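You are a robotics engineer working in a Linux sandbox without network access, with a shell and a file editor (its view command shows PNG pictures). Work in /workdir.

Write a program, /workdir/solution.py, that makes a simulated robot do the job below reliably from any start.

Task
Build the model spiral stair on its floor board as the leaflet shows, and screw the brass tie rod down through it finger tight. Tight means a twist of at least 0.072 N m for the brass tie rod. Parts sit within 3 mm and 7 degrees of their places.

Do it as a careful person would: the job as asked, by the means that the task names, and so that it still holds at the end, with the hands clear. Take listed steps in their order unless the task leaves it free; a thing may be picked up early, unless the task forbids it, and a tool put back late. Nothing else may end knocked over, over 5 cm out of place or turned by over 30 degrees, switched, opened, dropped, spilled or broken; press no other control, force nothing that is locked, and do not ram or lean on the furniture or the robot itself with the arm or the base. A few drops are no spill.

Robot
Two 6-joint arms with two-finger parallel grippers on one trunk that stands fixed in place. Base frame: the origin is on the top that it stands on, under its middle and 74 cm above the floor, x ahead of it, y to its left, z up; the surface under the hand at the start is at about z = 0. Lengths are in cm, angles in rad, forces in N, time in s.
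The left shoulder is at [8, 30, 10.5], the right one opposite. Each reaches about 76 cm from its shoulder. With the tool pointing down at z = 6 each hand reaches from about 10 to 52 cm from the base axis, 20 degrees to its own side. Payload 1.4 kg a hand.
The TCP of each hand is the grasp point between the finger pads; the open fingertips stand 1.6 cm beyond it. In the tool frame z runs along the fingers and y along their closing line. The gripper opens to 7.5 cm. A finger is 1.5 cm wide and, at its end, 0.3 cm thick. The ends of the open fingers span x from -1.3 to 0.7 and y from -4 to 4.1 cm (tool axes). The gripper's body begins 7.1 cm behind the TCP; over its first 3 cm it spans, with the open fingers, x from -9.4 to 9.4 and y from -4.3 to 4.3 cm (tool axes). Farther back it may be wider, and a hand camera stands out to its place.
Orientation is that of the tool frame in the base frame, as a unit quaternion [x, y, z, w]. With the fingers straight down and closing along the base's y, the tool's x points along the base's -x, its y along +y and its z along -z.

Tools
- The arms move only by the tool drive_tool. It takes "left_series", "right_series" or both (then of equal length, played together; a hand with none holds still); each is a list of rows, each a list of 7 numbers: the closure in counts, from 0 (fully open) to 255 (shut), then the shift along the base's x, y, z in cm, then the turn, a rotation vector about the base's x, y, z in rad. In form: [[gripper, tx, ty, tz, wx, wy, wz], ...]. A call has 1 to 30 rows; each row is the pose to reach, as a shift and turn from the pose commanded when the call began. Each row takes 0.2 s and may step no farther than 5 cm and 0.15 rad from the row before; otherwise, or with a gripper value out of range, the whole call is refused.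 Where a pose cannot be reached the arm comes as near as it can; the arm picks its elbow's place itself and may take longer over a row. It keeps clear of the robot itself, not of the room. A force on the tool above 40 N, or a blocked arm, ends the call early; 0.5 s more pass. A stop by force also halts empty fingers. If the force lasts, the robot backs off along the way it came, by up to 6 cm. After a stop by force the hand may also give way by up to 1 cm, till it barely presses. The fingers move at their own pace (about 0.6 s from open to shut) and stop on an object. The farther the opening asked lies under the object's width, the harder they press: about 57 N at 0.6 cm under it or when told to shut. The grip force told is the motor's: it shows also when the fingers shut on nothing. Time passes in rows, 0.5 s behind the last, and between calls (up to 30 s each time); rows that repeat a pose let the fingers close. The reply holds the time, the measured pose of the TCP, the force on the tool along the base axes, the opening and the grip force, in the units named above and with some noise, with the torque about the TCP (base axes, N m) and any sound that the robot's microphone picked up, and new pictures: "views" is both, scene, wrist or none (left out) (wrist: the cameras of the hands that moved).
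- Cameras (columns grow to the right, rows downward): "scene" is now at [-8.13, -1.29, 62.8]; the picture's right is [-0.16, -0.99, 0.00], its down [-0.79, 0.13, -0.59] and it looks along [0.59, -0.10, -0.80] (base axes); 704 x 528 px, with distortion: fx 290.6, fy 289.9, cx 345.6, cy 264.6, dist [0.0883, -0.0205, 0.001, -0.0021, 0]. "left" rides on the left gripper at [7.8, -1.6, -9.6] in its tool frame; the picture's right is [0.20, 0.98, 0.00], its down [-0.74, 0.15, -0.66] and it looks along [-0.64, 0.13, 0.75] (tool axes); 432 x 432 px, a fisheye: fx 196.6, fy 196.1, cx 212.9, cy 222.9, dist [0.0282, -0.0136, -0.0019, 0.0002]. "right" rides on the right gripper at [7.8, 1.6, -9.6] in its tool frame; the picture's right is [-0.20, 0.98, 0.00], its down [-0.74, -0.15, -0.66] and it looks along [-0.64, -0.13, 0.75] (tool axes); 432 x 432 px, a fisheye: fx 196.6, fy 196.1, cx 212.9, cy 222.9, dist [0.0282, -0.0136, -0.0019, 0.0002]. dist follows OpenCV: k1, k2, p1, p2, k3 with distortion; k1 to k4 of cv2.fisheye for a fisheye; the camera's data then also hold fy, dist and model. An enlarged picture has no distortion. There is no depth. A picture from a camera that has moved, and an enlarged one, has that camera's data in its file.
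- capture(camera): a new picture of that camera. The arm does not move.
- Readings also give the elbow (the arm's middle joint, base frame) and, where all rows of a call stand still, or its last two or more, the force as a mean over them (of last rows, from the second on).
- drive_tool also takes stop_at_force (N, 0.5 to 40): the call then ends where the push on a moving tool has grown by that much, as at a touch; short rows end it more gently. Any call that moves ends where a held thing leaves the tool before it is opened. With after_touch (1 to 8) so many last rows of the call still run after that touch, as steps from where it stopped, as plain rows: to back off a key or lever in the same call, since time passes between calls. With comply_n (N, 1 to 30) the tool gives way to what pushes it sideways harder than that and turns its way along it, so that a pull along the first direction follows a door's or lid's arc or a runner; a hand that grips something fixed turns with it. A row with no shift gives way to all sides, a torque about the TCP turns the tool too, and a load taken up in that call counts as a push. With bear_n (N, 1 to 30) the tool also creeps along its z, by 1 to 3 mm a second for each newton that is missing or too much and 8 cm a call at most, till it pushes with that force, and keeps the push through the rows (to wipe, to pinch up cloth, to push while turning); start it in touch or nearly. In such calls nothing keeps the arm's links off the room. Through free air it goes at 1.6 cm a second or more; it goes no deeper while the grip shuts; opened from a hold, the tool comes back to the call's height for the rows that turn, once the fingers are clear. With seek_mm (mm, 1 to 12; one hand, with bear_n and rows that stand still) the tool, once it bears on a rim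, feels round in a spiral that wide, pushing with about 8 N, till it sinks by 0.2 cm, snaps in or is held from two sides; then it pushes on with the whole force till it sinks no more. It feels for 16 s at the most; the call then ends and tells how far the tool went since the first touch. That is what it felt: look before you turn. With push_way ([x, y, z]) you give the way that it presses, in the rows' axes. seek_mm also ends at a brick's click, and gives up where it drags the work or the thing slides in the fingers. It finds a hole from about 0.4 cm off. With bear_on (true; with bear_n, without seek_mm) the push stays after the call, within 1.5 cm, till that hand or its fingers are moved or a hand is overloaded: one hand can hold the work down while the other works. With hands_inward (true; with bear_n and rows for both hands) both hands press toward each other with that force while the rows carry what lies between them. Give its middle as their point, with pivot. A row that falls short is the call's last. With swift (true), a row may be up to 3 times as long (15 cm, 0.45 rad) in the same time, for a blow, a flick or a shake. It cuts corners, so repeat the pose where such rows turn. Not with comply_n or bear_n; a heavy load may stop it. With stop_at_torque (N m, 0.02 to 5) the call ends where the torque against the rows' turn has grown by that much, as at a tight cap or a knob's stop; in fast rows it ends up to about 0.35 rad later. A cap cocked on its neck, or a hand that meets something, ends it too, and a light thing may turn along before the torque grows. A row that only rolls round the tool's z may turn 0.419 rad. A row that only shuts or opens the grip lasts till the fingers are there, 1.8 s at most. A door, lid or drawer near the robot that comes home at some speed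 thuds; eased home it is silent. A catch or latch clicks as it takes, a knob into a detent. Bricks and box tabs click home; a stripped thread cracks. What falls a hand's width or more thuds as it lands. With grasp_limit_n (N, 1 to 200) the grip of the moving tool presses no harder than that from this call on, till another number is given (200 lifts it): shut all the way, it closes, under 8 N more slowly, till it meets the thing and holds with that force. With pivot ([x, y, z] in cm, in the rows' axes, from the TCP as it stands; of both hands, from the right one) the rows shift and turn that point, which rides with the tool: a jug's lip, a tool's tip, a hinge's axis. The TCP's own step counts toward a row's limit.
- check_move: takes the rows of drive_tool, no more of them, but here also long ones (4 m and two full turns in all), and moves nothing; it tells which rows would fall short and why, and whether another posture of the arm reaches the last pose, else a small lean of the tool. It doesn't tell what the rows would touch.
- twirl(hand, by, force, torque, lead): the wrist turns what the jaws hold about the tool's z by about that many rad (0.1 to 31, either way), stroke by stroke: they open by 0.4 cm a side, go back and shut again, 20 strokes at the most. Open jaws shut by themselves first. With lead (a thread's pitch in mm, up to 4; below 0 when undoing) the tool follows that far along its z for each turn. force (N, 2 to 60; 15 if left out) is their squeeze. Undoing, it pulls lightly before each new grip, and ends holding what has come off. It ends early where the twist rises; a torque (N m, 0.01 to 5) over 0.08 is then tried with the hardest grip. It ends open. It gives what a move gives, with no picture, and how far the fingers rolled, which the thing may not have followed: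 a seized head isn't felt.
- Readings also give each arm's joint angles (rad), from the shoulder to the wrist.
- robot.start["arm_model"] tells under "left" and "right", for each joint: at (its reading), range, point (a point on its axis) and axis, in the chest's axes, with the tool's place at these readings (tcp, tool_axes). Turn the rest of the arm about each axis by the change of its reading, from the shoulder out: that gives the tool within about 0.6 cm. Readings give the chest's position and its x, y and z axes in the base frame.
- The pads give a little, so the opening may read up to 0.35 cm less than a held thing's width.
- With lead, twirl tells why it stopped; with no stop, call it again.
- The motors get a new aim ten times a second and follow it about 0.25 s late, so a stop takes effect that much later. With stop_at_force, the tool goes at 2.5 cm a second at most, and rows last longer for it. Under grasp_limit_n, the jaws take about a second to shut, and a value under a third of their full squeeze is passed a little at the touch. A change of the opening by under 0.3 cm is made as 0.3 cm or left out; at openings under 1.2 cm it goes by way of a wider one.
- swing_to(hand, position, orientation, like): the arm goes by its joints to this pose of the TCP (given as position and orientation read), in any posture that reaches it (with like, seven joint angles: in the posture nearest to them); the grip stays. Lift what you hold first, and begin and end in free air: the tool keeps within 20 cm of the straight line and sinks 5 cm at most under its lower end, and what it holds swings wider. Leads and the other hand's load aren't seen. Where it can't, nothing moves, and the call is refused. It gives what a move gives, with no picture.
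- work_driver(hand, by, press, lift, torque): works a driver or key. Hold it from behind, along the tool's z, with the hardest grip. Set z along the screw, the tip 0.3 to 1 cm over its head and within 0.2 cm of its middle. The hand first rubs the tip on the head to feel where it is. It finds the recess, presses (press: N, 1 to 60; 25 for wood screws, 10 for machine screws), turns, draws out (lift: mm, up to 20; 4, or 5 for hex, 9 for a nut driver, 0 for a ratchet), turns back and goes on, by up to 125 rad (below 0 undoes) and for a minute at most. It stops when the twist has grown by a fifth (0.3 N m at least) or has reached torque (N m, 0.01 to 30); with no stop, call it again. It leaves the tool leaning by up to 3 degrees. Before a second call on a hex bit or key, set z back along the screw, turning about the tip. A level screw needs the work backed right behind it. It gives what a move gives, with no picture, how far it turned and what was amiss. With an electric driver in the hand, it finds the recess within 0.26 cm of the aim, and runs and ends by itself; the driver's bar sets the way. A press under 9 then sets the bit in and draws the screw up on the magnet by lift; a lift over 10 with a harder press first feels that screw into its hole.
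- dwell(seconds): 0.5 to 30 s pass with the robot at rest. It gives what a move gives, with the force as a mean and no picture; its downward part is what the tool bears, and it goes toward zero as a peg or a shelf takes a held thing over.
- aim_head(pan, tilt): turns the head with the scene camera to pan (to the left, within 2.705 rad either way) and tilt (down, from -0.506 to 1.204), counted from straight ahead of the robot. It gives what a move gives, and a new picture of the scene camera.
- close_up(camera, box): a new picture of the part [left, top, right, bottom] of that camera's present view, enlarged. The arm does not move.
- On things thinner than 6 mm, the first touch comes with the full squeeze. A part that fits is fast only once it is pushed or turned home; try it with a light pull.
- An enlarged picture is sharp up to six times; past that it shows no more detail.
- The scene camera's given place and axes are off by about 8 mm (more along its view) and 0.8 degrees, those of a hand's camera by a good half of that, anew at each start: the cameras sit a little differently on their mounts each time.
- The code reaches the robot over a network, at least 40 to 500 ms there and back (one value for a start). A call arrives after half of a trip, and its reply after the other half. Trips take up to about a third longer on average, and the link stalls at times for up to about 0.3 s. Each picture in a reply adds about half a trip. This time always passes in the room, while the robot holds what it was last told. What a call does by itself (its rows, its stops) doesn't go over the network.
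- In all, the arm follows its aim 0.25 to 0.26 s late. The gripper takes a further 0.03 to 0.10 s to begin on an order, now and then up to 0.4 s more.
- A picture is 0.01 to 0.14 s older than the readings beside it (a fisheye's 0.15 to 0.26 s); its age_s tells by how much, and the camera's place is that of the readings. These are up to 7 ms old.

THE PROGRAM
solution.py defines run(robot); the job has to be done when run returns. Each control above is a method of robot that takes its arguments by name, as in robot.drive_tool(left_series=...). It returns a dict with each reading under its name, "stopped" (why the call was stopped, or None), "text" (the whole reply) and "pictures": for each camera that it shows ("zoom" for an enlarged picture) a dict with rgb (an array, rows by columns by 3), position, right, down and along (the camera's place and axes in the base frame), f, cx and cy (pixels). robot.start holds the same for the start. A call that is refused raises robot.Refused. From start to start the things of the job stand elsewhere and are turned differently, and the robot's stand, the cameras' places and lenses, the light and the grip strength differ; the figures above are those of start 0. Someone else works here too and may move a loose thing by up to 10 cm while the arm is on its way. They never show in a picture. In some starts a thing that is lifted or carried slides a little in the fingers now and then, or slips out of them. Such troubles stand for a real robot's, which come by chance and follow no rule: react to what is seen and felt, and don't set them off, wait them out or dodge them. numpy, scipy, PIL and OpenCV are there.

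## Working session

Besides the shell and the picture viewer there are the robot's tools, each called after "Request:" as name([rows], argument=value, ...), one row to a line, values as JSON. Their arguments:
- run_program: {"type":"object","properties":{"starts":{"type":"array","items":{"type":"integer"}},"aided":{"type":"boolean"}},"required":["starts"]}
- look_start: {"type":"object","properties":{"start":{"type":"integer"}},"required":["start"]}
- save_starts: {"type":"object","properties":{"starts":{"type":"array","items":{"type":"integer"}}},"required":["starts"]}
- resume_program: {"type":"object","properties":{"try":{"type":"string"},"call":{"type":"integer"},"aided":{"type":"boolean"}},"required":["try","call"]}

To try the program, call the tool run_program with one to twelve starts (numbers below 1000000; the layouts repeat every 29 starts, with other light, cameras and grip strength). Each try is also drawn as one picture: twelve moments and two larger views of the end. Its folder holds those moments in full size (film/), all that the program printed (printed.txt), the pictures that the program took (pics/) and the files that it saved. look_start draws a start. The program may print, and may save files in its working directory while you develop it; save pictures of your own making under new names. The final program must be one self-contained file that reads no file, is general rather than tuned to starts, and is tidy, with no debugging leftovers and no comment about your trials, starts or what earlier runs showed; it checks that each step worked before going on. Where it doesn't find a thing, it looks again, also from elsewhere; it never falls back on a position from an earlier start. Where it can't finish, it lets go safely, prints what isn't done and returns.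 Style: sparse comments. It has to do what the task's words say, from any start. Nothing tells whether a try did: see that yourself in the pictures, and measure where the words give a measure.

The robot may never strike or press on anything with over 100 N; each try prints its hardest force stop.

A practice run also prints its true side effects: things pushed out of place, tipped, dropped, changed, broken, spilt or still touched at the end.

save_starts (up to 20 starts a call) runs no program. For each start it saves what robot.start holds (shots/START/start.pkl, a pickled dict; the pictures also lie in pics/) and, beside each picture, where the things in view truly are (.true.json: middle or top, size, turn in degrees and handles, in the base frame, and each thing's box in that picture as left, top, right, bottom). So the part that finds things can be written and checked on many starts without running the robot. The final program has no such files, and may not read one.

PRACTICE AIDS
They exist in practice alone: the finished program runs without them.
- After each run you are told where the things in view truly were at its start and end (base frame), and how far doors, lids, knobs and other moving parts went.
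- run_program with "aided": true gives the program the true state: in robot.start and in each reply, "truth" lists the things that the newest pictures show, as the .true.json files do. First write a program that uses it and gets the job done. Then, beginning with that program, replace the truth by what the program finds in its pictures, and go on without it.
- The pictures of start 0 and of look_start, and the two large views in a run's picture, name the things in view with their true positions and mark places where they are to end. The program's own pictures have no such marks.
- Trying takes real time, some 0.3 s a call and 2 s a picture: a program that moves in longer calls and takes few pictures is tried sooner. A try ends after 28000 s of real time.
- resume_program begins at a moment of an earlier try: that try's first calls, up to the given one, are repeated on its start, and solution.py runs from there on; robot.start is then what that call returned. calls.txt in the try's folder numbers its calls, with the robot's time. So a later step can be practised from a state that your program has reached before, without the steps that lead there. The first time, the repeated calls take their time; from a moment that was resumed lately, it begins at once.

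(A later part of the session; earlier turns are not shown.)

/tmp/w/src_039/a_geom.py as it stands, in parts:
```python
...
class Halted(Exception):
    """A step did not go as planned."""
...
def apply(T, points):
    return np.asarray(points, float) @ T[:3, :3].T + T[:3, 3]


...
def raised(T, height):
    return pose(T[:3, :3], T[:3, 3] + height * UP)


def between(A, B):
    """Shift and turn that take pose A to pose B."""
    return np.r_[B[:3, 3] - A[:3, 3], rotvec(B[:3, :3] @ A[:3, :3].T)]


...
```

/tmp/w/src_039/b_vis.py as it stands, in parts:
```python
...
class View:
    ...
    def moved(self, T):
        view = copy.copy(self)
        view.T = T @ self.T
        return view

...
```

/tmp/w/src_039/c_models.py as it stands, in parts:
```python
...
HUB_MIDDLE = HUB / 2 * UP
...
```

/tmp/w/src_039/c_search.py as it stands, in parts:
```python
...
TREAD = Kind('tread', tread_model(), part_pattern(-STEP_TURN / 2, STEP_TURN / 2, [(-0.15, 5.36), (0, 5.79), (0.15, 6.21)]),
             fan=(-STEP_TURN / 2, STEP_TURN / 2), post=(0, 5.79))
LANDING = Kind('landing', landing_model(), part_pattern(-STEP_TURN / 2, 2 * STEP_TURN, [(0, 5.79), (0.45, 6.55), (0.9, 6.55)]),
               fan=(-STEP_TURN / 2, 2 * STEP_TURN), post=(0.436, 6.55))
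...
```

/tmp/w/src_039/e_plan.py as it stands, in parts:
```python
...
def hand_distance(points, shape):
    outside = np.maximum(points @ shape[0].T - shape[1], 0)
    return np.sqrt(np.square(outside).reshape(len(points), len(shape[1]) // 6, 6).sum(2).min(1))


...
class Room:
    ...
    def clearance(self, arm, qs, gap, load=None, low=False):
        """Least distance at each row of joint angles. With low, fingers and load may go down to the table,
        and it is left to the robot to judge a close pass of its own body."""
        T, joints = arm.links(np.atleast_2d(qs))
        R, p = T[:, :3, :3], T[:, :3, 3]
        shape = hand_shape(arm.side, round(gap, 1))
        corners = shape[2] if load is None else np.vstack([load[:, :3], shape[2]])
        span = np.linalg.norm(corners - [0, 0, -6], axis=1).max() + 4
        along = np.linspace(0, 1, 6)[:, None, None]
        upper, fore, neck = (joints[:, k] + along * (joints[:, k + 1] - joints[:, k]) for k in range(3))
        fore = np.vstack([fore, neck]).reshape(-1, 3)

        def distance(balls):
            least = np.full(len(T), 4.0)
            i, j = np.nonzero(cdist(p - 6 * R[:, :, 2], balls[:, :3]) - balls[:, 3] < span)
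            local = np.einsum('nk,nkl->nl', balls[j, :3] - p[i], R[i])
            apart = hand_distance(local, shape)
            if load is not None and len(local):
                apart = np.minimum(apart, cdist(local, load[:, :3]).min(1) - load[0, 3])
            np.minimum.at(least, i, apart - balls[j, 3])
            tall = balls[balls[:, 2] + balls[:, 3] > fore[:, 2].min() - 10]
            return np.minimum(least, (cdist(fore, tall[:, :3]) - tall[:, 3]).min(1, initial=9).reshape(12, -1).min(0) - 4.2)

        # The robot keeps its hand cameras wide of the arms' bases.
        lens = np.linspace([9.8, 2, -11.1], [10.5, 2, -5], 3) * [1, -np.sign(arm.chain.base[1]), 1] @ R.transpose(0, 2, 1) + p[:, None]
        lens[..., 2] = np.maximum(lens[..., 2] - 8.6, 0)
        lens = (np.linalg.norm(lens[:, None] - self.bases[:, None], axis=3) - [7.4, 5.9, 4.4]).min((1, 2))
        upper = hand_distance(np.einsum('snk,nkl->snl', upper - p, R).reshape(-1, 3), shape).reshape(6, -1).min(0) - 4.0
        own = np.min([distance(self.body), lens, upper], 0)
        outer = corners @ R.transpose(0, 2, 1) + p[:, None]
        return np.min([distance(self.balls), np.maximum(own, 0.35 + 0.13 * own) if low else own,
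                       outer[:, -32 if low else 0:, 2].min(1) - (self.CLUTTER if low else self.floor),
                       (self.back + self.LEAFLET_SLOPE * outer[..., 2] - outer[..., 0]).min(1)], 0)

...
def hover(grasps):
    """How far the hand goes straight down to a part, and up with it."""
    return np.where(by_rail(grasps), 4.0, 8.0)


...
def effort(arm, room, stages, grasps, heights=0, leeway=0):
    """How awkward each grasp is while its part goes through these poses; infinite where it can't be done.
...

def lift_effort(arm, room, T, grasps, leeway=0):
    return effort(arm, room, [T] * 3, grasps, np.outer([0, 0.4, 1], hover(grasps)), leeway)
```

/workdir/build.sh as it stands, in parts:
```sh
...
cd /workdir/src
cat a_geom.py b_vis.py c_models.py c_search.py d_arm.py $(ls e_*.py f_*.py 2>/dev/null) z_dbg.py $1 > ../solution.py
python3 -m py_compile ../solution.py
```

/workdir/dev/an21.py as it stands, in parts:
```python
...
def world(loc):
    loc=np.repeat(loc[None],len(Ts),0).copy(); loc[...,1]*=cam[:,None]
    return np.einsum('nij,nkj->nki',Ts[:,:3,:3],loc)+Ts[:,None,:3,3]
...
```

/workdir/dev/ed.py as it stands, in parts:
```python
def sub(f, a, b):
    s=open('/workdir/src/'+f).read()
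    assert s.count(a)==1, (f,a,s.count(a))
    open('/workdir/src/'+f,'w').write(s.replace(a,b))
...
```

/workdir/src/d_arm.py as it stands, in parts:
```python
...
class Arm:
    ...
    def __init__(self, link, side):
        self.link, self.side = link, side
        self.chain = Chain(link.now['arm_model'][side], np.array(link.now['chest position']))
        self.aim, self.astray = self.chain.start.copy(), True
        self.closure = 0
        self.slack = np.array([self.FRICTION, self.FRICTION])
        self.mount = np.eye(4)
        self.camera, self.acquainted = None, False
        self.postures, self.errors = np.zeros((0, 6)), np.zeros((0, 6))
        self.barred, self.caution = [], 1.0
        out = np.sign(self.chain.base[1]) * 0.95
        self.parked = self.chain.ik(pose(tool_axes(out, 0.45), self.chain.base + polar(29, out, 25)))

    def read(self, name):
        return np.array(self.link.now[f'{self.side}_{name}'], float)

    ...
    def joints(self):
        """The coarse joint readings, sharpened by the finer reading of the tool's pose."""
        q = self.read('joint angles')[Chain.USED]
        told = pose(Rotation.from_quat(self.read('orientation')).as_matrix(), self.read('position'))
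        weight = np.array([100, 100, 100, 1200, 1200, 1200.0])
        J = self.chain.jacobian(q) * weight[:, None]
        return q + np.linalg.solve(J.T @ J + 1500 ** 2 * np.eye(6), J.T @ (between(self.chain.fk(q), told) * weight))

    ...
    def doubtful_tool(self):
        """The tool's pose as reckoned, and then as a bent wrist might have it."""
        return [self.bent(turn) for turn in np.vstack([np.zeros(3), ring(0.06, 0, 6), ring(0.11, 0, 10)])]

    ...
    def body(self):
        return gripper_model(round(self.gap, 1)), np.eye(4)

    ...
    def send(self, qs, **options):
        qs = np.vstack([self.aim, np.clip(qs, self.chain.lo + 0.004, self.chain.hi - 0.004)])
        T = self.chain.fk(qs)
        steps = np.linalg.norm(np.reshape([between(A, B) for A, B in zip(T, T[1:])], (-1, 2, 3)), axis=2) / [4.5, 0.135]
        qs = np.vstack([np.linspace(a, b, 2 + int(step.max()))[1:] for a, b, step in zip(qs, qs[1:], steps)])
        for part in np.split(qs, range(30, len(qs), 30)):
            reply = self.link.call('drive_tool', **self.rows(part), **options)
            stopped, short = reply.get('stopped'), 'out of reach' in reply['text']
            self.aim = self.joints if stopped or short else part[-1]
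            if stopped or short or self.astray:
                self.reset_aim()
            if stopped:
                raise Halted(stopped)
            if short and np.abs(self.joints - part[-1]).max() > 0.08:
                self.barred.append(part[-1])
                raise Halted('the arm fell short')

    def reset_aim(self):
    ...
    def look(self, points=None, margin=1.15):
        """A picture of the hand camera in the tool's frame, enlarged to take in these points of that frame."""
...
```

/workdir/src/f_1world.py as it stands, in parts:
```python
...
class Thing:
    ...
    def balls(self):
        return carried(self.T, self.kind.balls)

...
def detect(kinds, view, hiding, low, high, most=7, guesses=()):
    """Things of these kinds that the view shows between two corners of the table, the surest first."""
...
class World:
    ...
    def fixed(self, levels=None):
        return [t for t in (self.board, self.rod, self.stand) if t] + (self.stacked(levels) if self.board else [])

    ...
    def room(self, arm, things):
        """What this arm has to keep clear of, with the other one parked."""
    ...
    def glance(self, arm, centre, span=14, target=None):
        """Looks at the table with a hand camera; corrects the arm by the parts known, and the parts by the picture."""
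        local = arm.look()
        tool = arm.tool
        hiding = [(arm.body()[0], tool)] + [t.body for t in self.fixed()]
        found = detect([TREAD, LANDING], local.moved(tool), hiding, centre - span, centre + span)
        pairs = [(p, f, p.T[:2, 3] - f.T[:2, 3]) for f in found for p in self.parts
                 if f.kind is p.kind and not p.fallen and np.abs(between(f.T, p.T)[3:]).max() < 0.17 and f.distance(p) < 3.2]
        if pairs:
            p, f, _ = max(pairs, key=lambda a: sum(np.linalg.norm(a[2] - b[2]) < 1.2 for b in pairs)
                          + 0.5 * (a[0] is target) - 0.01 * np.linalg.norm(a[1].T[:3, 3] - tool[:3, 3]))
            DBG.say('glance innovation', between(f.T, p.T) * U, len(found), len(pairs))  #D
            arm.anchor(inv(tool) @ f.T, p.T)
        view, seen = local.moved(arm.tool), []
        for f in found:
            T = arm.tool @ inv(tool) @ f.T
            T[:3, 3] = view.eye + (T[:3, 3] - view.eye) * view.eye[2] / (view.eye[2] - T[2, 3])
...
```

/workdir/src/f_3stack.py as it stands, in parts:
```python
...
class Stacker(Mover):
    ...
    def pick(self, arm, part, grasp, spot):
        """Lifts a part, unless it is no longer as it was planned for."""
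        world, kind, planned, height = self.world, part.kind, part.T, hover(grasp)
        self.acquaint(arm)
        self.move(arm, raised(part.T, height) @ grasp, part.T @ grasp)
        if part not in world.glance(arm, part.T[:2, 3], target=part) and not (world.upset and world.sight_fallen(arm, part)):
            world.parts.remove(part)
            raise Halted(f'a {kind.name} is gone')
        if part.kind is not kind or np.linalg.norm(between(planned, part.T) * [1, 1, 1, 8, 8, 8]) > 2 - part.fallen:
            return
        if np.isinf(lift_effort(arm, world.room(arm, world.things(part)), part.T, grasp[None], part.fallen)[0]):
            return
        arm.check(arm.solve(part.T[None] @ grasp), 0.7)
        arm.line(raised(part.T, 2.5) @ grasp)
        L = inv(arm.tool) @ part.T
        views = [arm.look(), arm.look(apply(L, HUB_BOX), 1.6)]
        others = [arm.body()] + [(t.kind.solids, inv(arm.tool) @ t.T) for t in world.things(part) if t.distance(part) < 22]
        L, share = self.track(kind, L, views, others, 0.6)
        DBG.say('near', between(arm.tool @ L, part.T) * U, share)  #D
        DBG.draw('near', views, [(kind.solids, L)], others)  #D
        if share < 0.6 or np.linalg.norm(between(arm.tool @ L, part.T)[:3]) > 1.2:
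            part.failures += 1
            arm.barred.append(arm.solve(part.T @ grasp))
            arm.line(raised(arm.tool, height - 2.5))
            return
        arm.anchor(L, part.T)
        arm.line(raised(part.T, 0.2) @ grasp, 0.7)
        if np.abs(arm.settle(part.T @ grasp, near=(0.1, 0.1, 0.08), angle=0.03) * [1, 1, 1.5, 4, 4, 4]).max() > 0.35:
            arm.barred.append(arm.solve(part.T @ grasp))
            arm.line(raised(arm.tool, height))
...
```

View /tmp/w/m2.jpg

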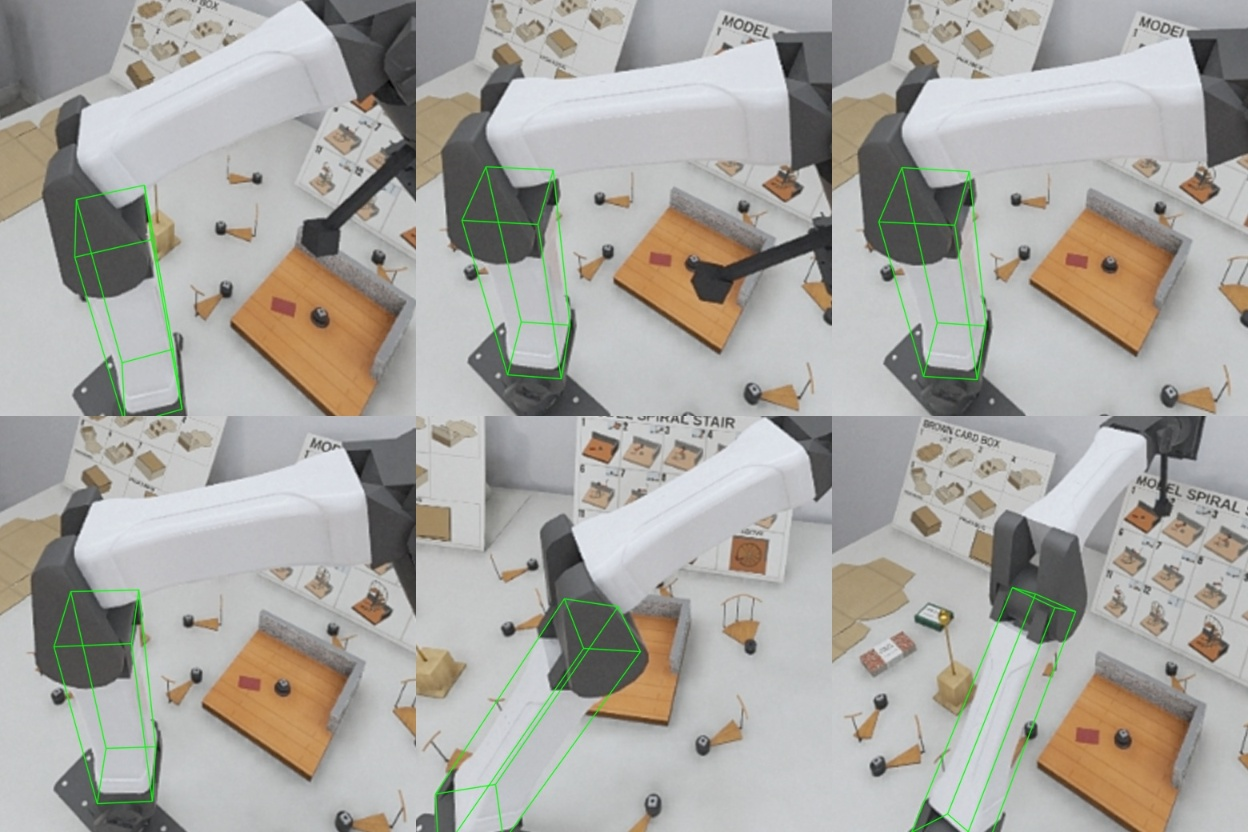

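```bash
cd /workdir && cat src/f_4rod.py src/f_5screw.py
```

```text
# ---------------------------------------------------------------- the tie rod

YAWS = np.radians(np.arange(-180, 180, 10))
KNOB_BOX = block([-1.2, 1.2], [-1.2, 1.2], [ROD_SHAFT - 1.2, ROD_SHAFT + 2.4])
MOUTH_BOX = block([-1, 1], [-1, 1], [TOP, TOP + 1.5])


def knob_grasp(yaw, tilt):
    """The tool's pose in the rod's frame with the knob between the finger pads; steep fingers take it by their edge."""
    R = tool_axes(yaw, tilt)
    return pose(R, (ROD_SHAFT + 0.8) * UP - R @ [np.interp(tilt, [0.8, 0.9], [0, -0.25]), 0, 0.8])


class Threader(Stacker):
    def round_column(self, arm):
        """The room, but for the rod and the column that it goes into."""
        world = self.world
        room = world.room(arm, world.things(world.rod))
        room.balls = room.balls[np.linalg.norm(room.balls[:, :2] - world.board.T[:2, 3], axis=1) > 1.5]
        return room

    def threading(self, arm, grasps, leeway):
        """The effort of lowering the rod through the column with the best of these grasps, and its first and last yaw."""
        world, room = self.world, self.round_column(arm)
        axis = world.board.T[:3, 3]
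        cost = np.array([effort(arm, room, [pose(None, axis + h * UP)], grasps, 0, leeway) for h in np.linspace(TOP + 0.6, ROD_REST + 0.3, 9)])
        sightline = axis - world.whole.eye
        in_the_way = np.clip(0.9 - np.abs(wrap(YAWS - math.atan2(sightline[1], sightline[0]))), 0, 1)
        plans = []
        for i, j in itertools.product(np.flatnonzero(np.isfinite(cost[0])), np.flatnonzero(np.isfinite(cost[-1]))):
            way = cost[np.arange(9), np.round(np.interp(np.arange(9), [1, 6], [i, j])).astype(int)]
            plans.append((way.max() + way.mean() + 15 * in_the_way[i] + 3 * in_the_way[j] + 0.1 * abs(i - j), tuple(YAWS[[i, j]])))
        return min(plans, default=(np.inf, None))

    def plan_rod(self, leeway=0.0):
        """The arm and the grasp with which to take the rod."""
        world, plans = self.world, []
        foot = pose(None, world.rod.T[:3, 3])
        for arm, tilt in itertools.product(self.arms, (0.6, 0.65, 0.7, 0.75, 0.8, 0.9, 1.0, 1.1, 1.2)):
            grasps = np.array([knob_grasp(yaw, tilt) for yaw in YAWS])
            room = world.room(arm, world.things(world.rod))
            take = np.maximum(effort(arm, room, [raised(foot, h) for h in (0, 3, 7)], grasps),
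                              effort(arm, room, [foot], grasps @ pose(None, -5 * UP)))
            plans.append((take.min() + self.threading(arm, grasps, leeway)[0] + 10 * abs(tilt - 0.9), arm, grasps[take.argmin()]))
        cost, arm, grasp = min(plans, key=lambda p: p[0])
        DBG.say('rod plan', cost, arm.side, 'tilt', math.acos(-grasp[2, 2]), 'yaw', np.degrees(math.atan2(grasp[1, 2], grasp[0, 2])))  #D
        if np.isinf(cost) and leeway > 0.5:
            raise Halted('the tie rod is out of reach')
        return self.plan_rod(leeway + 0.4) if np.isinf(cost) else (arm, grasp)

    def rod_views(self, arm, L):
        return [arm.look(), arm.look(apply(L, KNOB_BOX))]

    def take_rod(self):
        """Draws the rod out of its stand, unless that has been moved."""
        world = self.world
        arm, grasp = self.plan_rod()
        self.acquaint(arm)
        self.move(arm, pose(None, world.rod.T[:3, 3]) @ grasp @ pose(None, -5 * UP))
        view, tool = arm.look(), arm.tool
        rack = self.seek(arm, view, [arm.body()], RACK, world.stand.T)
        moved = np.linalg.norm(between(tool @ rack, world.stand.T)[:2]) > 2.5
        world.put_rack(tool @ rack if moved else pose(rz(heading(tool @ rack)), world.stand.T[:3, 3]))
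        DBG.say('rack', between(tool @ rack, world.stand.T) * U)  #D
        DBG.draw('rack', [view], [(RACK.solids, rack)], [arm.body()])  #D
        arm.anchor(rack, world.stand.T)
        if moved:
            return
        L = inv(arm.tool) @ world.rod.T
        others = [arm.body(), (STAND.solids, rack)]
        views = self.rod_views(arm, L)
        L, share, _ = fit_rod(L, views, others, 0.6)
        DBG.say('rod', between(arm.tool @ L, world.rod.T) * U, share)  #D
        DBG.draw('rod', views, [(ROD.solids, L)], others)  #D
        if share < 0.4:
            raise Halted('the tie rod is not to be seen in its stand')
        rod = arm.tool @ L
        rod[:3, :3] = onto(UP, rod[:3, 2])
        arm.line(rod @ grasp, 1.2)
        arm.settle(rod @ grasp, near=(0.07, 0.07, 0.08), angle=0.02)
        L = inv(arm.tool) @ rod
        arm.grip(0, 20)
        DBG.say('gripped rod', arm.gap, arm.read('gripper_force'))  #D
        if not 1.1 < arm.gap < 1.9:
            raise Halted('the grasp missed the knob')
        world.held, world.rod = Hold(arm, world.rod, L), None
        arm.line(raised(arm.tool, 7), 0.8)

    def rod_in_hand(self):
        """The held rod's pose in the tool's frame, with its heading that of the hand."""
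        hold = self.world.held
        arm = hold.arm
        views = self.rod_views(arm, hold.L) + [arm.look(apply(hold.L, block([-1, 1], [-1, 1], [-1, 1.5])))]
        L, share, _ = fit_rod(hold.L, views, [arm.body()], 0.6)
        DBG.say('rod held', between(hold.L, L) * U, share, arm.gap)  #D
        DBG.draw('rodheld', views, [(ROD.solids, L)], [arm.body()])  #D
        DBG.keep('rodheld', views, L=L, gap=arm.gap)  #D
        if share < 0.55 or hold.lost:
            raise Halted('the tie rod is not in the fingers as it should be')
        hold.L = L @ pose(rz(math.atan2(L[2, 1], L[2, 0])))
        return hold.L

    def mouth(self, B, views, others, reach=0.15):
        """The top of the loose column, with the board's axes, near the board's pose B."""
        stair, n = self.world.stair_model(), len(LANDING.solids)
        rest = stair[:-n] + stair[2 - n:], B
        top = fit(LANDING.solids[:2], B @ self.world.stack[-1], views, others + [rest], reach, sigma=[reach / 3] * 3 + [1e-4] * 3)[0]
        return pose(B[:3, :3], apply(top, RISE * UP))

    def sight_rod(self, arm, L, reach=0.5, correct=True):
        """The held rod and the column's mouth, both in the tool's frame."""
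        world = self.world
        stair, B = world.stair_model(), inv(arm.tool) @ world.board.T
        views = self.rod_views(arm, L)
        B = fit(stair, B, views[:1], [arm.body(), (ROD.solids, L)], reach)[0]
        views.append(arm.look(apply(B, MOUTH_BOX), 1.0))
        L, held, _ = fit_rod(L, views, [arm.body(), (stair, B)], 0.3)
        others = [arm.body(), (ROD.solids, L)]
        B, share, _ = fit(stair, B, views, others, 0.25)
        M = self.mouth(B, views, others)
        DBG.say('sight rod', show(inv(M) @ L), 'mouth', (inv(B) @ M)[:3, 3], 'knob', apply(L, [0, 0, ROD_SHAFT + 0.55]), held, share, 'innov', between(arm.tool @ M, raised(world.board.T, TOP)) * U, 'F', arm.read('contact_force'))  #D
        DBG.draw('sightrod', views, [(ROD.solids, L), (stair, B)], [arm.body()])  #D
        DBG.keep('sightrod', views, L=L, B=B, M=M, gap=arm.gap)  #D
        if min(held, share) < 0.5 or world.held.lost:
            raise Halted('the tie rod or the column is not to be seen')
        if correct:
            arm.anchor(B, world.board.T)
        return L, M

    def second_sight(self, arm, L, M, top):
        """The held rod, turned about its knob to where both cameras agree that the tip is; None if they don't."""
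        rod, seen = inv(M) @ L, self.world.watch(top)
        if seen is None:
            return None
        view, top = seen
        B, hiding = top @ inv(self.world.stack[-1]), self.world.arm_bodies()[:-1]
        N = self.mouth(B, [view], hiding + [(ROD.solids, raised(B, TOP) @ rod)])
        tip, eye = rod[:3, 3], apply(inv(N), view.eye)
        others, fits = hiding + [(self.world.stair_model(), B)], []
        for aside in np.outer([0, -0.3, 0.3, -0.6, 0.6], unit(np.cross(UP, eye))):
            fits.append(fit_rod(N @ pose(None, aside) @ rod, [view], others, 0.5, sigma=(1, 1, 1, 0.02, 0.02, 0.02)))
            if fits[-1][1] > 0.85:
                break
        far, share, _ = max(fits, key=lambda f: f[2])
        other = (inv(N) @ far)[:3, 3]
        ray, across = unit(other - eye), unit(np.cross(UP, apply(inv(M), arm.camera.eye)))
        hidden = np.isfinite(cast(hiding, view.eye, unit(N[:3, 3] - view.eye)[None])[0][0])
        DBG.say('   second sight', other, share, hidden, len(fits))  #D
        DBG.draw('far', [view], [(ROD.solids, far)], hiding)  #D
        DBG.keep('far', [view], T=far, N=N, guess=N @ rod)  #D
        if share < 0.6 or hidden or np.linalg.norm(np.cross(ray, other - tip)) > 1.0:
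            return None
        hand = np.outer(across, across) / 0.05 ** 2 + np.diag(1 / np.square([0.5, 0.5, 0.12]))
        scene = (np.eye(3) - np.outer(ray, ray)) / 0.04 ** 2
        tip = np.linalg.solve(hand + scene, hand @ tip + scene @ other)
        return M @ pose(onto(rod[:3, 2], apply(rod, ROD_SHAFT * UP) - tip) @ rod[:3, :3], tip)

    def enter(self, yaw, top):
        """Pecks at the column's mouth till the tip is in it."""
        hold = self.world.held
        arm = hold.arm
        for attempt in range(8):
            aside = self.rng.normal(size=3) * [1, 1, 0] * 0.04 * max(attempt - 1, 0)
            for _ in range(7):
                near, M = self.sight_rod(arm, hold.L)
                both = self.second_sight(arm, near, M, top)
                hold.L = L = near if both is None else both
                mouth, drift = (arm.tool @ M)[:3, 3] + aside, arm.dip(L)[1][:3]
                tip = (arm.tool @ L)[:3, 3] - mouth
                miss = np.linalg.norm(tip + tip[2] * drift)
                DBG.say('   tip', tip, 'miss', miss)  #D
                if miss < 0.1 and tip[2] < 0.7:
                    break
                if tip[2] < 0.15:
                    arm.lower(L, tip[2] - 0.5)
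                goal = pose(rz(yaw), mouth - (0.4 if miss < 0.4 else 0.9) * drift)
                arm.settle(goal, L, (0.05, 0.05, 0.13), (0.03, 0.03, 0.2), 4)
            else:
                continue
            for _ in range(3):
                left = (arm.tool @ L)[2, 3] - mouth[2] + 0.6
                if left > 0.15:
                    arm.lower(L, min(left, 0.5))
            now, M = self.sight_rod(arm, L, correct=False)
            depth = -(inv(M) @ now)[2, 3]
            if depth > 0.3:
                return
            arm.lower(L, -0.5 - max(depth, 0))
        raise Halted('the tie rod will not go into the column')

    def thread(self, yaws, rest):
        """Lowers the rod through the loose column, steering so that its top stays where it stood."""
        world, top, steer, stalls = self.world, rest, np.zeros(6), 0
        hold, arm = world.held, world.held.arm
        mouth, to_mouth = raised(pose(None, world.board.T[:3, 3]), TOP), pose(None, RISE * UP)
        aim = (arm.tool @ hold.L)[2, 3]
        for _ in range(25):
            L, along = hold.L, pose(None, (TOP - aim) * UP)
            goal = nudge(mouth, steer) @ pose(rz(np.interp(aim, [ROD_REST + 4.2, TOP - 0.6], yaws[::-1])))
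            arm.line(goal @ inv(L @ along), 0.6)
            arm.settle(goal, L @ along, (0.13, 0.13, 0.5), (0.02, 0.02, 0.2), 3)
            views = self.rod_views(arm, L)
            now, share, _ = fit_rod(L, views, [arm.body(), (world.stair_model(), inv(arm.tool) @ world.board.T)], 0.3)
            slip = apply(inv(L) @ now, ROD_SHAFT * UP) - ROD_SHAFT * UP
            if share > 0.5 and abs(slip[2]) > 0.15:
                hold.L = L @ pose(None, slip[2] * UP)
            height = (arm.tool @ hold.L)[2, 3]
            seen, lean = world.watch(top, 0.8), np.zeros(6)
            if seen:
                top = seen[1]
                lean = between(rest @ to_mouth, top @ to_mouth) * [1, 1, 0, 1, 1, 0]
            DBG.say('thread', aim, height, 'lean', lean * U, 'steer', steer * U, 'slip', slip, share, 'F', arm.read('contact_force'))  #D
            steer -= lean * ([0.7] * 3 + [0.5 * (height < TOP - 3)] * 3)
            stalls += height > aim + 0.8
            if stalls > 3 or hold.lost:
                break
            if np.linalg.norm(lean[:2]) < 0.35:
                if height < ROD_REST + 0.55:
                    return
                aim = max(ROD_REST + 0.2, min(aim, height) - (1.5 if height > TOP - 2 else 2.5))
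        raise Halted('the tie rod sticks in the column')

    def bed(self):
        """Sets the rod's tip down on the thread, since even a short drop can throw the loose column over."""
        arm, L = self.world.held.arm, self.world.held.L
        for depth in (0.3, 0.3, 0.5, 0.7):
            before = (arm.tool @ L)[2, 3]
            arm.lower(L, depth)
            height = (arm.tool @ L)[2, 3]
            DBG.say('bed', before, height, arm.read('contact_force'))  #D
            if height < ROD_REST - 0.3 or before - height < 0.1 * depth and (depth > 0.3 or height < ROD_REST + 0.1):
                break
        arm.send([arm.joints])

    def insert_rod(self):
        world = self.world
        arm, L = world.held.arm, self.rod_in_hand()
        grasps = np.array([pose(rz(yaw)) @ inv(L) for yaw in YAWS])
        yaws = next(filter(None, (self.threading(arm, grasps, leeway)[1] for leeway in (0, 0.3, 0.6, 1, 1.3))), None)
        DBG.say('threading', yaws and np.degrees(yaws))  #D
        if yaws is None:
            raise Halted('the column is out of reach')
        top = world.board.T @ world.stack[-1]
        earlier = world.watch(top, 0.8)
        over = [pose(rz(yaws[0]) @ about(1, -lean), world.board.T[:3, 3] + (TOP + 2.1) * UP) @ inv(L) for lean in (0, 0.07, 0.14)]
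        self.move(arm, max(over, key=lambda T: min(arm.chain.spare(arm.solve(T)), 0.08)))
        world.held.L = self.sight_rod(arm, self.rod_in_hand(), 1.5)[0]
        seen = world.watch(top, 0.8) or earlier
        if seen is None:
            raise Halted('the column is not where it was')
        save_state(self, 'over')  #D
        self.enter(yaws[0], seen[1])
        try:
            self.thread(yaws, seen[1])
            self.bed()
        finally:
            arm.grip(2.1, 20)
            arm.grip(OPEN)
            world.held, world.rod = None, Thing(ROD, pose(None, world.board.T[:3, 3] + ROD_REST * UP))
        DBG.say('RELEASED', world.watch(seen[1], 0.8) and DBG.true('brass tie rod'), DBG.true('stair landing'))  #D
        self.draw_back(arm)
# ---------------------------------------------------------------- screwing the rod down

PITCH, TIGHT = 0.07, 0.13


def turning_grasp(yaw, tilt):
    """As knob_grasp, but with the fingertips above the knob's underside, clear of the column."""
    R = tool_axes(yaw, tilt)
    return pose(R, polar(-0.2, yaw, ROD_SHAFT + 0.37) - R @ [0.4, 0, 1.6])


class Crank:
    """One hand's way round the knob."""

    def __init__(self, arm, world, tilt):
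        self.arm, self.world, self.tilt = arm, world, tilt

    @property
    def yaw(self):
        return heading(self.arm.tool @ inv(turning_grasp(0, self.tilt)))

    def grasp(self, yaw):
        return self.world.rod.T @ turning_grasp(yaw, self.tilt)

    def swing(self, goal, press=0.0, stride=0.12, **options):
        yaws = np.linspace(self.yaw, goal, 2 + int(abs(goal - self.yaw) / stride))[1:]
        qs = self.arm.solve(np.array([raised(self.grasp(yaw), -press) for yaw in yaws]))
        if not self.arm.chain.spare(qs).min() > -0.02:
            raise Halted('the knob is out of reach')
        self.arm.follow(qs, **options)

    def stroke(self, goal, press):
        """Turns the gripped knob; tells whether the twist ended that."""
        try:
            self.swing(goal, press, 0.09, stop_at_torque=TIGHT)
        except Halted as stop:
            if 'torque' in str(stop):
                return True
            if 'left the tool' not in str(stop):
                raise
        return False


class Screwer(Threader):
    def plan_turn(self):
        """Arm, tilt and the widest run of yaws, clockwise, through which the hand can turn the knob."""
        plans = []
        stages = [pose(None, self.world.board.T[:3, 3] + (TOP - ROD_SHAFT + h) * UP) for h in (0, 1.0)]
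        for arm, tilt in itertools.product(self.arms, (0.3, 0.4, 0.45, 0.5, 0.6, 0.7)):
            cost = effort(arm, self.round_column(arm), stages, np.array([turning_grasp(yaw, tilt) for yaw in YAWS]))
            for i, j in itertools.combinations(range(len(YAWS)), 2):
                if j - i > 2:
                    plans.append((cost[i:j + 1].max() + 6 * tilt - min(j - i, 10), arm, tilt, YAWS[[j, i]]))
        cost, *plan = min(plans, key=lambda p: p[0])
        DBG.say('turn plan', cost, plan[0].side, plan[1], np.degrees(plan[2]))  #D
        if np.isinf(cost):
            raise Halted('the knob is out of reach')
        return plan

    def sight_knob(self, arm, reach=0.5):
        """Corrects the arm by the knob; gives the gap between the knob and the column."""
        world = self.world
        stair, rod = world.stair_model(), inv(world.board.T) @ world.rod.T
        views = [arm.look()]
        B = self.fit_stair(arm, views, [arm.body(), (ROD.solids, inv(arm.tool) @ world.rod.T)], reach)[0]
        views.append(arm.look(apply(B @ rod, KNOB_BOX), 1.3))
        B, share, _ = fit(stair, B, views, [arm.body(), (ROD.solids, B @ rod)], 0.25)
        B = self.mouth(B, views, [arm.body(), (ROD.solids, B @ rod)], 0.3) @ pose(None, -TOP * UP)
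        local, others = [v.moved(inv(B)) for v in views], [(arm.body()[0], inv(B)), (stair, np.eye(4))]
        rod, own, _ = fit_rod(rod, local, others, reach * 0.6, sigma=(0.02, 0.02, 1, 1e-4, 1e-4, 1e-4))
        knob = apply(rod, ROD_SHAFT * UP)
        DBG.say('sight knob', knob - TOP * UP, 'in hand', apply(B @ rod, [0, 0, ROD_SHAFT + 0.55]), share, own, 'innov', between(arm.tool @ raised(B, 0) @ pose(None, TOP * UP), raised(world.board.T, TOP)) * U)  #D
        DBG.draw('knob', views, [(ROD.solids, B @ rod), (stair, B)], [arm.body()])  #D
        DBG.keep('knob', views, L=B @ rod, B=B, gap=arm.gap)  #D
        if share < 0.45 or own < 0.4:
            raise Halted('the knob is not to be seen')
        arm.anchor(B @ pose(None, knob * [1, 1, 0]), world.board.T)
        return knob[2] - TOP

    def screw(self):
        """Turns the knob in strokes till it lies on the column and twice running stops the hand by its twist."""
        world = self.world
        arm, tilt, (first, last) = self.plan_turn()
        crank, middle = Crank(arm, world, tilt), (first + last) / 2

        def believe(gap):
            world.rod.T = pose(None, world.board.T[:3, 3] + (TOP - ROD_SHAFT + max(gap, 0)) * UP)
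            return gap

        self.acquaint(arm)
        self.move(arm, crank.grasp(middle) @ pose(None, -4 * UP))
        believe(self.sight_knob(arm, 1.5))
        arm.line(crank.grasp(middle), 1.2)
        self.sight_knob(arm)
        for yaw in np.linspace(last, first, 4):
            crank.swing(yaw)
            start = gap = self.sight_knob(arm)
        believe(gap)
        save_state(self, 'crank')  #D
        stops, turned, look = 0, 0.0, False
        while turned < 16 * 2 * np.pi:
            if turned:
                crank.swing(first)
            if look or gap < 0.2 or self.rng.random() < 0.3:
                gap = believe(0.5 * gap + 0.5 * self.sight_knob(arm))
            arm.settle(crank.grasp(first), near=(0.15, 0.15, 0.11), angle=0.035, rounds=3)
            arm.grip(0, 20 if gap > 0.2 else 40)
            press = min(0.1 + 0.01 * turned, 0.3) if gap > start - 0.12 and gap > 0.3 else 0
            stopped = 1.25 < arm.gap < 1.65 and crank.stroke(last, press)
            angle = first - crank.yaw
            DBG.say('STROKE', round(np.degrees(angle)), 'gap', gap, 'grip', arm.gap, arm.read('gripper_force'), 'stopped', stopped, 'M', arm.read('wrist_torque'), DBG.true('brass tie rod'), DBG.true('stair landing')[-1:], DBG.true('stair floor board'))  #D
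            arm.grip(2.5, 20)
            stops = stops + 1 if stopped and (angle < 0.7 or not stops) else 0
            if stops >= 2 and gap < 0.17:
                world.tight = True
                self.draw_back(arm)
                return
            if stops > 4:
                raise Halted('the tie rod binds before it is down')
            gap = believe(gap - PITCH * angle / (2 * np.pi))
            turned, look = turned + max(angle, 1.0), angle < first - last - 0.2
        raise Halted('the tie rod does not come tight')
```

```bash
cd /workdir && cat src/c_models.py
```

```text
# ---------------------------------------------------------------- the parts and the gripper

STEP_TURN, RISE, SPIGOT = math.radians(30), 1.49, 0.6
FIRST_TURN, FLOOR_Z, PEDESTAL_Z = math.radians(150), 2.0, 3.19
TREADS, HUB = 9, 1.507
HUB_MIDDLE = HUB / 2 * UP
TOP = PEDESTAL_Z + (TREADS + 1) * RISE
ROD_SHAFT, ROD_FOOT, ROD_REST, STAND_Z = 15.8, 0.6, 2.75, 5.4


def capped(top, side):
    return lambda n: top if n[2] > 0.3 else side


def bore(z):
    return Solid(turned([(0.222, z - 0.01), (0.222, z + 0.003)], 20), BORE)


def spigot(z, turn):
    profile = [(0.503, z), (0.503, z + SPIGOT - 0.125), (0.396, z + SPIGOT)]
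    return [Solid(turned(profile, 4, turn + np.pi / 4), capped(STEEL, SHINY)), bore(z + SPIGOT)]


def hub(z0, z1, paint=BLACK):
    return Solid(turned([(0.993, z0), (0.993, z1 - 0.055), (0.946, z1)]), paint)


def plate(a0, a1):
    arc = np.linspace(a0, a1, 2 + int((a1 - a0) / 0.1))
    return [Solid([polar(r, a, z) for z in heights for r, angles in ((5.61, arc), (0.62, (a0, a1))) for a in angles], paint)
            for heights, paint in (((0.12, 0.34), capped(WOOD, EDGE)), ((0, 0.12), BLACK))]


def railing(posts, angles, heights):
    line = [polar(6.0, a, z) for a, z in zip(angles, heights)]
    solids = [Solid(tube(a, b, 0.139, 20), WOOD) for a, b in zip(line, line[1:])]
    for a in posts:
        solids.append(Solid(tube(polar(6.0, a, 0.3), polar(6.0, a, np.interp(a, angles, heights)), 0.094, 20), BLACK))
        solids.append(Solid(block([5.5, 6.12], [-0.13, 0.13], [0, 0.3]) @ rz(a).T, BLACK, outline=False))
    return solids


def tread_model():
    angles = np.linspace(-0.236, 0.236, 5)
    return ([hub(0, HUB)] + spigot(HUB, STEP_TURN) + plate(-STEP_TURN / 2, STEP_TURN / 2)
            + railing([0], angles, 5.785 + RISE * angles / STEP_TURN))


def landing_model():
    angles = np.r_[np.linspace(-0.236, 0.264, 5), np.linspace(0.39, 1.01, 6)]
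    return ([hub(0, HUB, capped(SLATE, BLACK)), bore(HUB)] + plate(-STEP_TURN / 2, 2 * STEP_TURN)
            + railing([0, 0.436, 0.873], angles, np.minimum(5.785 + RISE * angles / STEP_TURN, 6.55)))


def board_model():
    mat = block([3.4, 6.77], [-1.08, 1.08], [FLOOR_Z, FLOOR_Z + 0.05]) @ rz(math.radians(115.4)).T
    return [Solid(block([-9, 9], [-8.98, 8.93], [0, FLOOR_Z]), capped(FLOOR, PLINTH)),
            Solid(block([7.97, 9], [-9, 8.97], [FLOOR_Z, 6.27]), WALL),
            Solid(block([-2.03, 7.97], [-9, -7.95], [FLOOR_Z, 6.27]), WALL),
            Solid(mat, RED),
            Solid(turned([(1.285, FLOOR_Z), (1.285, FLOOR_Z + 0.22), (0.95, FLOOR_Z + 0.25)]), BLACK),
            hub(FLOOR_Z, PEDESTAL_Z + 0.015)] + spigot(PEDESTAL_Z + 0.015, FIRST_TURN)


@functools.lru_cache(None)
def gripper_model(gap):
    tip = [[0.4, -0.038, 1.6], [0.4, 0.259, 1.6], [-0.894, -0.072, 1.312], [-0.894, 0.078, 1.312]]
    middle = [[0.409, 0.093, -0.951], [0.409, 0.746, -0.951], [-2.955, 0.075, -0.951], [-2.955, 0.375, -0.951]]
    root = [[0.45, 0.29, -4.8], [0.444, 2.405, -4.8], [-6.46, 0.326, -4.8], [-6.46, 2.2, -4.8]]
    carrier = block([-8.5, 0.7], [0.1, 2.5], [-7, -4.6])
    solids = [Solid((np.array(points) + [0, gap / 2, 0]) * [1, side, 1], HAND, outline)
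              for side in (-1, 1) for points, outline in ((tip + middle, True), (middle + root, True), (carrier, False))]
    return solids + [Solid(block([-9.4, 0.9], [-4.5, 4.5], [-10, -6.3]), HAND, outline=False)]


def rod_model():
    shaft = [(0.19, 0.25 - ROD_SHAFT), (0.19, 0)]
    knob = [(0.74, 0), (0.8, 0.07), (0.8, 1.12), (0.28, 1.29)]
    finial = [(0.28, 1.29), (0.44, 1.58), (0.44, 1.86), (0.07, 2.2)]
    point = Solid(turned([(0.07, 0), (0.18, 0.25)], 24), BLACK, outline=False)
    return [Solid(turned(profile, 24) + ROD_SHAFT * UP, BRASS) for profile in (shaft, knob, finial)] + [point]


def stand_model():
    return [Solid(block([-2, 2], [-2, 2], [0.5, STAND_Z]), BLOCK), Solid(block([-2.9, 2.9], [-2.9, 2.9], [0, 0.5]), BLOCK)]


def seat(level):
    """Where the part of this level belongs, in the board's frame."""
    return pose(rz(FIRST_TURN + level * STEP_TURN), [0, 0, PEDESTAL_Z + level * RISE])


def dots(solids, cell):
    """Balls, as rows of place and radius, that cover the solids' surfaces."""
    points = []
    for s in solids:
        corners = s.points[ConvexHull(s.points).simplices]
        n = int(2 * s.radius / cell * 2) + 2
        mix = np.array([[i, j, n - i - j] for i in range(n + 1) for j in range(n + 1 - i)]) / n
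        points.append((mix @ corners).reshape(-1, 3))
    points = np.vstack(points)
    points = points[points[:, 2] > 0.01]
    _, group = np.unique(np.floor(points / cell + 0.5), axis=0, return_inverse=True)
    count = np.bincount(group.ravel())
    return np.c_[np.stack([np.bincount(group.ravel(), c) / count for c in points.T], 1), np.full(len(count), 0.35 * cell)]


def carried(T, balls):
    return np.c_[apply(T, balls[:, :3]), balls[:, 3]]


def placed(solids, T):
    """The solids moved by T, to be joined to others as one model."""
    copies = [copy.copy(s) for s in solids]
    for s in copies:
        s.points, s.centre, s.normals = apply(T, s.points), apply(T, s.centre), s.normals @ T[:3, :3].T
        s.offsets = s.offsets + s.normals @ T[:3, 3]
    return copies
```

```bash
cd /workdir && python3 - <<'E'
exec(open('/workdir/dev/ed.py').read())
sub('e_plan.py','''        upper, fore, neck = (joints[:, k] + along * (joints[:, k + 1] - joints[:, k]) for k in range(3))
        fore = np.vstack([fore, neck]).reshape(-1, 3)

        def distance(balls):
''','''        upper, *fore = (joints[:, k] + along * (joints[:, k + 1] - joints[:, k]) for k in range(4))

        def beside(balls, limb, radius):
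            tall = balls[balls[:, 2] + balls[:, 3] > limb[..., 2].min() - 10]
            return (cdist(limb.reshape(-1, 3), tall[:, :3]) - tall[:, 3]).min(1, initial=10).reshape(len(limb), -1).min(0) - radius

        def distance(balls):
''')
sub('e_plan.py','''            tall = balls[balls[:, 2] + balls[:, 3] > fore[:, 2].min() - 10]
            return np.minimum(least, (cdist(fore, tall[:, :3]) - tall[:, 3]).min(1, initial=9).reshape(12, -1).min(0) - 4.2)
''','''            return np.minimum(least, beside(balls, np.vstack(fore), 4.2))
''')
sub('e_plan.py','''        upper = hand_distance(np.einsum('snk,nkl->snl', upper - p, R).reshape(-1, 3), shape).reshape(6, -1).min(0) - 4.0
        own = np.min([distance(self.body), lens, upper], 0)
        outer = corners @ R.transpose(0, 2, 1) + p[:, None]
        return np.min([distance(self.balls), np.maximum(own, 0.35 + 0.13 * own) if low else own,
                       outer[:, -32 if low else 0:, 2].min(1) - (self.CLUTTER if low else self.floor),
''','''        folded = hand_distance(np.einsum('snk,nkl->snl', upper - p, R).reshape(-1, 3), shape).reshape(6, -1).min(0) - 4.0
        own = np.min([distance(self.body), lens, folded], 0)
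        outer = np.hstack([corners @ R.transpose(0, 2, 1) + p[:, None], joints[:, 4:] + [3.8, 0, -2]])
        return np.min([distance(self.balls), beside(self.balls, upper[2:], 5.4), np.maximum(own, 0.35 + 0.13 * own) if low else own,
                       outer[:, -33 if low else 0:, 2].min(1) - (self.CLUTTER if low else self.floor),
''')
sub('e_plan.py','''def lift_effort(arm, room, T, grasps, leeway=0):
    return effort(arm, room, [T] * 3, grasps, np.outer([0, 0.4, 1], hover(grasps)), leeway)''','''def lift_effort(arm, room, T, grasps, leeway=0):
    """As effort, with more where something would hide the part's hub from the hand's camera."""
    cost = effort(arm, room, [T] * 3, grasps, np.outer([0, 0.4, 1], hover(grasps)), leeway)
    ok, hub = np.isfinite(cost), apply(T, HUB_MIDDLE)
    near = room.balls[np.linalg.norm(room.balls[:, :3] - hub, axis=1) < 15]
    if ok.any() and len(near):
        sightlines = np.linspace(hub, (raised(T, 2.5) @ grasps[ok] @ arm.camera.T)[:, :3, 3], 10)
        free = (cdist(sightlines.reshape(-1, 3), near[:, :3]) - near[:, 3]).min(1).reshape(10, -1).min(0)
        cost[ok] += 5 * (free < 0.4)
    return cost''')
sub('d_arm.py','''            if short and np.abs(self.joints - part[-1]).max() > 0.08:
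                self.barred.append(part[-1])
                raise Halted('the arm fell short')
''','''            if 'leant on' in reply['text'] or short and np.abs(self.joints - part[-1]).max() > 0.08:
                self.barred.append(part[-1])
                raise Halted('the arm fell short' if short else 'the arm touched something')
''')
sub('d_arm.py','''        self.camera, self.acquainted = None, False
        self.postures, self.errors = np.zeros((0, 6)), np.zeros((0, 6))
        self.barred, self.caution = [], 1.0
''','''        self.camera = None
        self.barred, self.caution = [], 1.0
        self.forget()
''')
sub('d_arm.py','''    def read(self, name):
''','''    def forget(self):
        """Drops all that sightings have told of the readings' errors."""
        self.postures, self.errors, self.acquainted = np.zeros((0, 6)), np.zeros((0, 6)), False

    def read(self, name):
''')
sub('f_1world.py','''        local = arm.look()
        tool = arm.tool
        hiding = [(arm.body()[0], tool)] + [t.body for t in self.fixed()]
        found = detect([TREAD, LANDING], local.moved(tool), hiding, centre - span, centre + span)
''','''        local = arm.look()
        for tool in arm.doubtful_tool():
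            hiding = [(arm.body()[0], tool)] + [t.body for t in self.fixed()]
            found = detect([TREAD, LANDING], local.moved(tool), hiding, centre - span, centre + span)
            if found or target is None or target.fallen:
                break
''')
sub('f_3stack.py','''            world.parts.remove(part)
            raise Halted(f'a {kind.name} is gone')
''','''            world.parts.remove(part)
            arm.barred.append(arm.joints)
            raise Halted(f'a {kind.name} is gone')
''')
sub('f_3stack.py','''        if share < 0.6 or np.linalg.norm(between(arm.tool @ L, part.T)[:3]) > 1.2:
''','''        shift, turn = np.linalg.norm(between(arm.tool @ L, part.T).reshape(2, 3), axis=1)
        if share < 0.65 or shift > 1.2 or turn > 0.07 + 0.1 * part.fallen:
''')
E
grep -n "class View" -A22 src/b_vis.py | head -50; grep -n "def between" -A4 src/a_geom.py; sed -n 70,95p src/z_dbg.py
```

```text
92:class View:
93-    """A picture, balanced to the table's colour, with its camera."""
94-
95-    def __init__(self, picture, white):
96-        p = picture
97-        self.rgb = (np.asarray(p['rgb'])[:, :, :3] * (COLOURS[TABLE] / white)).astype(np.float32)
98-        self.h, self.w = self.rgb.shape[:2]
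99-        self.T = pose(ortho(np.array([p['right'], p['down'], p['along']], float).T), p['position'])
100-        self.f, self.c = np.array([p['f'], p.get('fy') or p['f']]), np.array([p['cx'], p['cy']])
101-        self.fisheye = p.get('model') == 'fisheye'
102-        self.k = np.array(p['dist'], float) if p.get('dist') is not None else np.zeros(5)
103-
104-    @property
105-    def eye(self):
106-        return self.T[:3, 3]
107-
108-    def moved(self, T):
109-        view = copy.copy(self)
110-        view.T = T @ self.T
111-        return view
112-
113-    def project(self, X):
114-        c = (np.asarray(X, float) - self.eye) @ self.T[:3, :3]
96:def between(A, B):
97-    """Shift and turn that take pose A to pose B."""
98-    return np.r_[B[:3, 3] - A[:3, 3], rotvec(B[:3, :3] @ A[:3, :3].T)]
99-
100-
    d = pickle.load(open(path, 'rb')); w = b.world
    kinds = {k.name: k for k in (TREAD, LANDING, BOARD, ROD, STAND, LEAFLET)}
    for a, s in zip(b.arms, d['arms']):
        a.__dict__.update(s); v = View.__new__(View); v.__dict__.update(s['camera']); a.camera = v
    for k, t in d['things'].items(): setattr(w, k, t and Thing(kinds[t[0]], t[1]))
    w.parts = [Thing(kinds[t[0]], t[1]) for t in d['parts']]
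    w.__dict__.update(d['rest'])
    if d.get('held'):
        side, t, L = d['held']; w.held = Hold(b.arms[side == 'right'], Thing(kinds[t[0]], t[1]), L)
    if d.get('whole'):
        w.whole = View.__new__(View); w.whole.__dict__.update(d['whole'])
def guarded(robot, action, b=None):
    t0 = time.time()
    b = b or Builder(robot)
    try:
        action(b)
    except BaseException as e:
        import traceback
        DBG.say(traceback.format_exc()); print('ERR', repr(e))
    finally:
        DBG.save()
        print('real', round(time.time() - t0), 'cpu', round(time.process_time()), 'stack', len(b.world.stack), 'tight', b.world.tight, DBG.setbacks)
```

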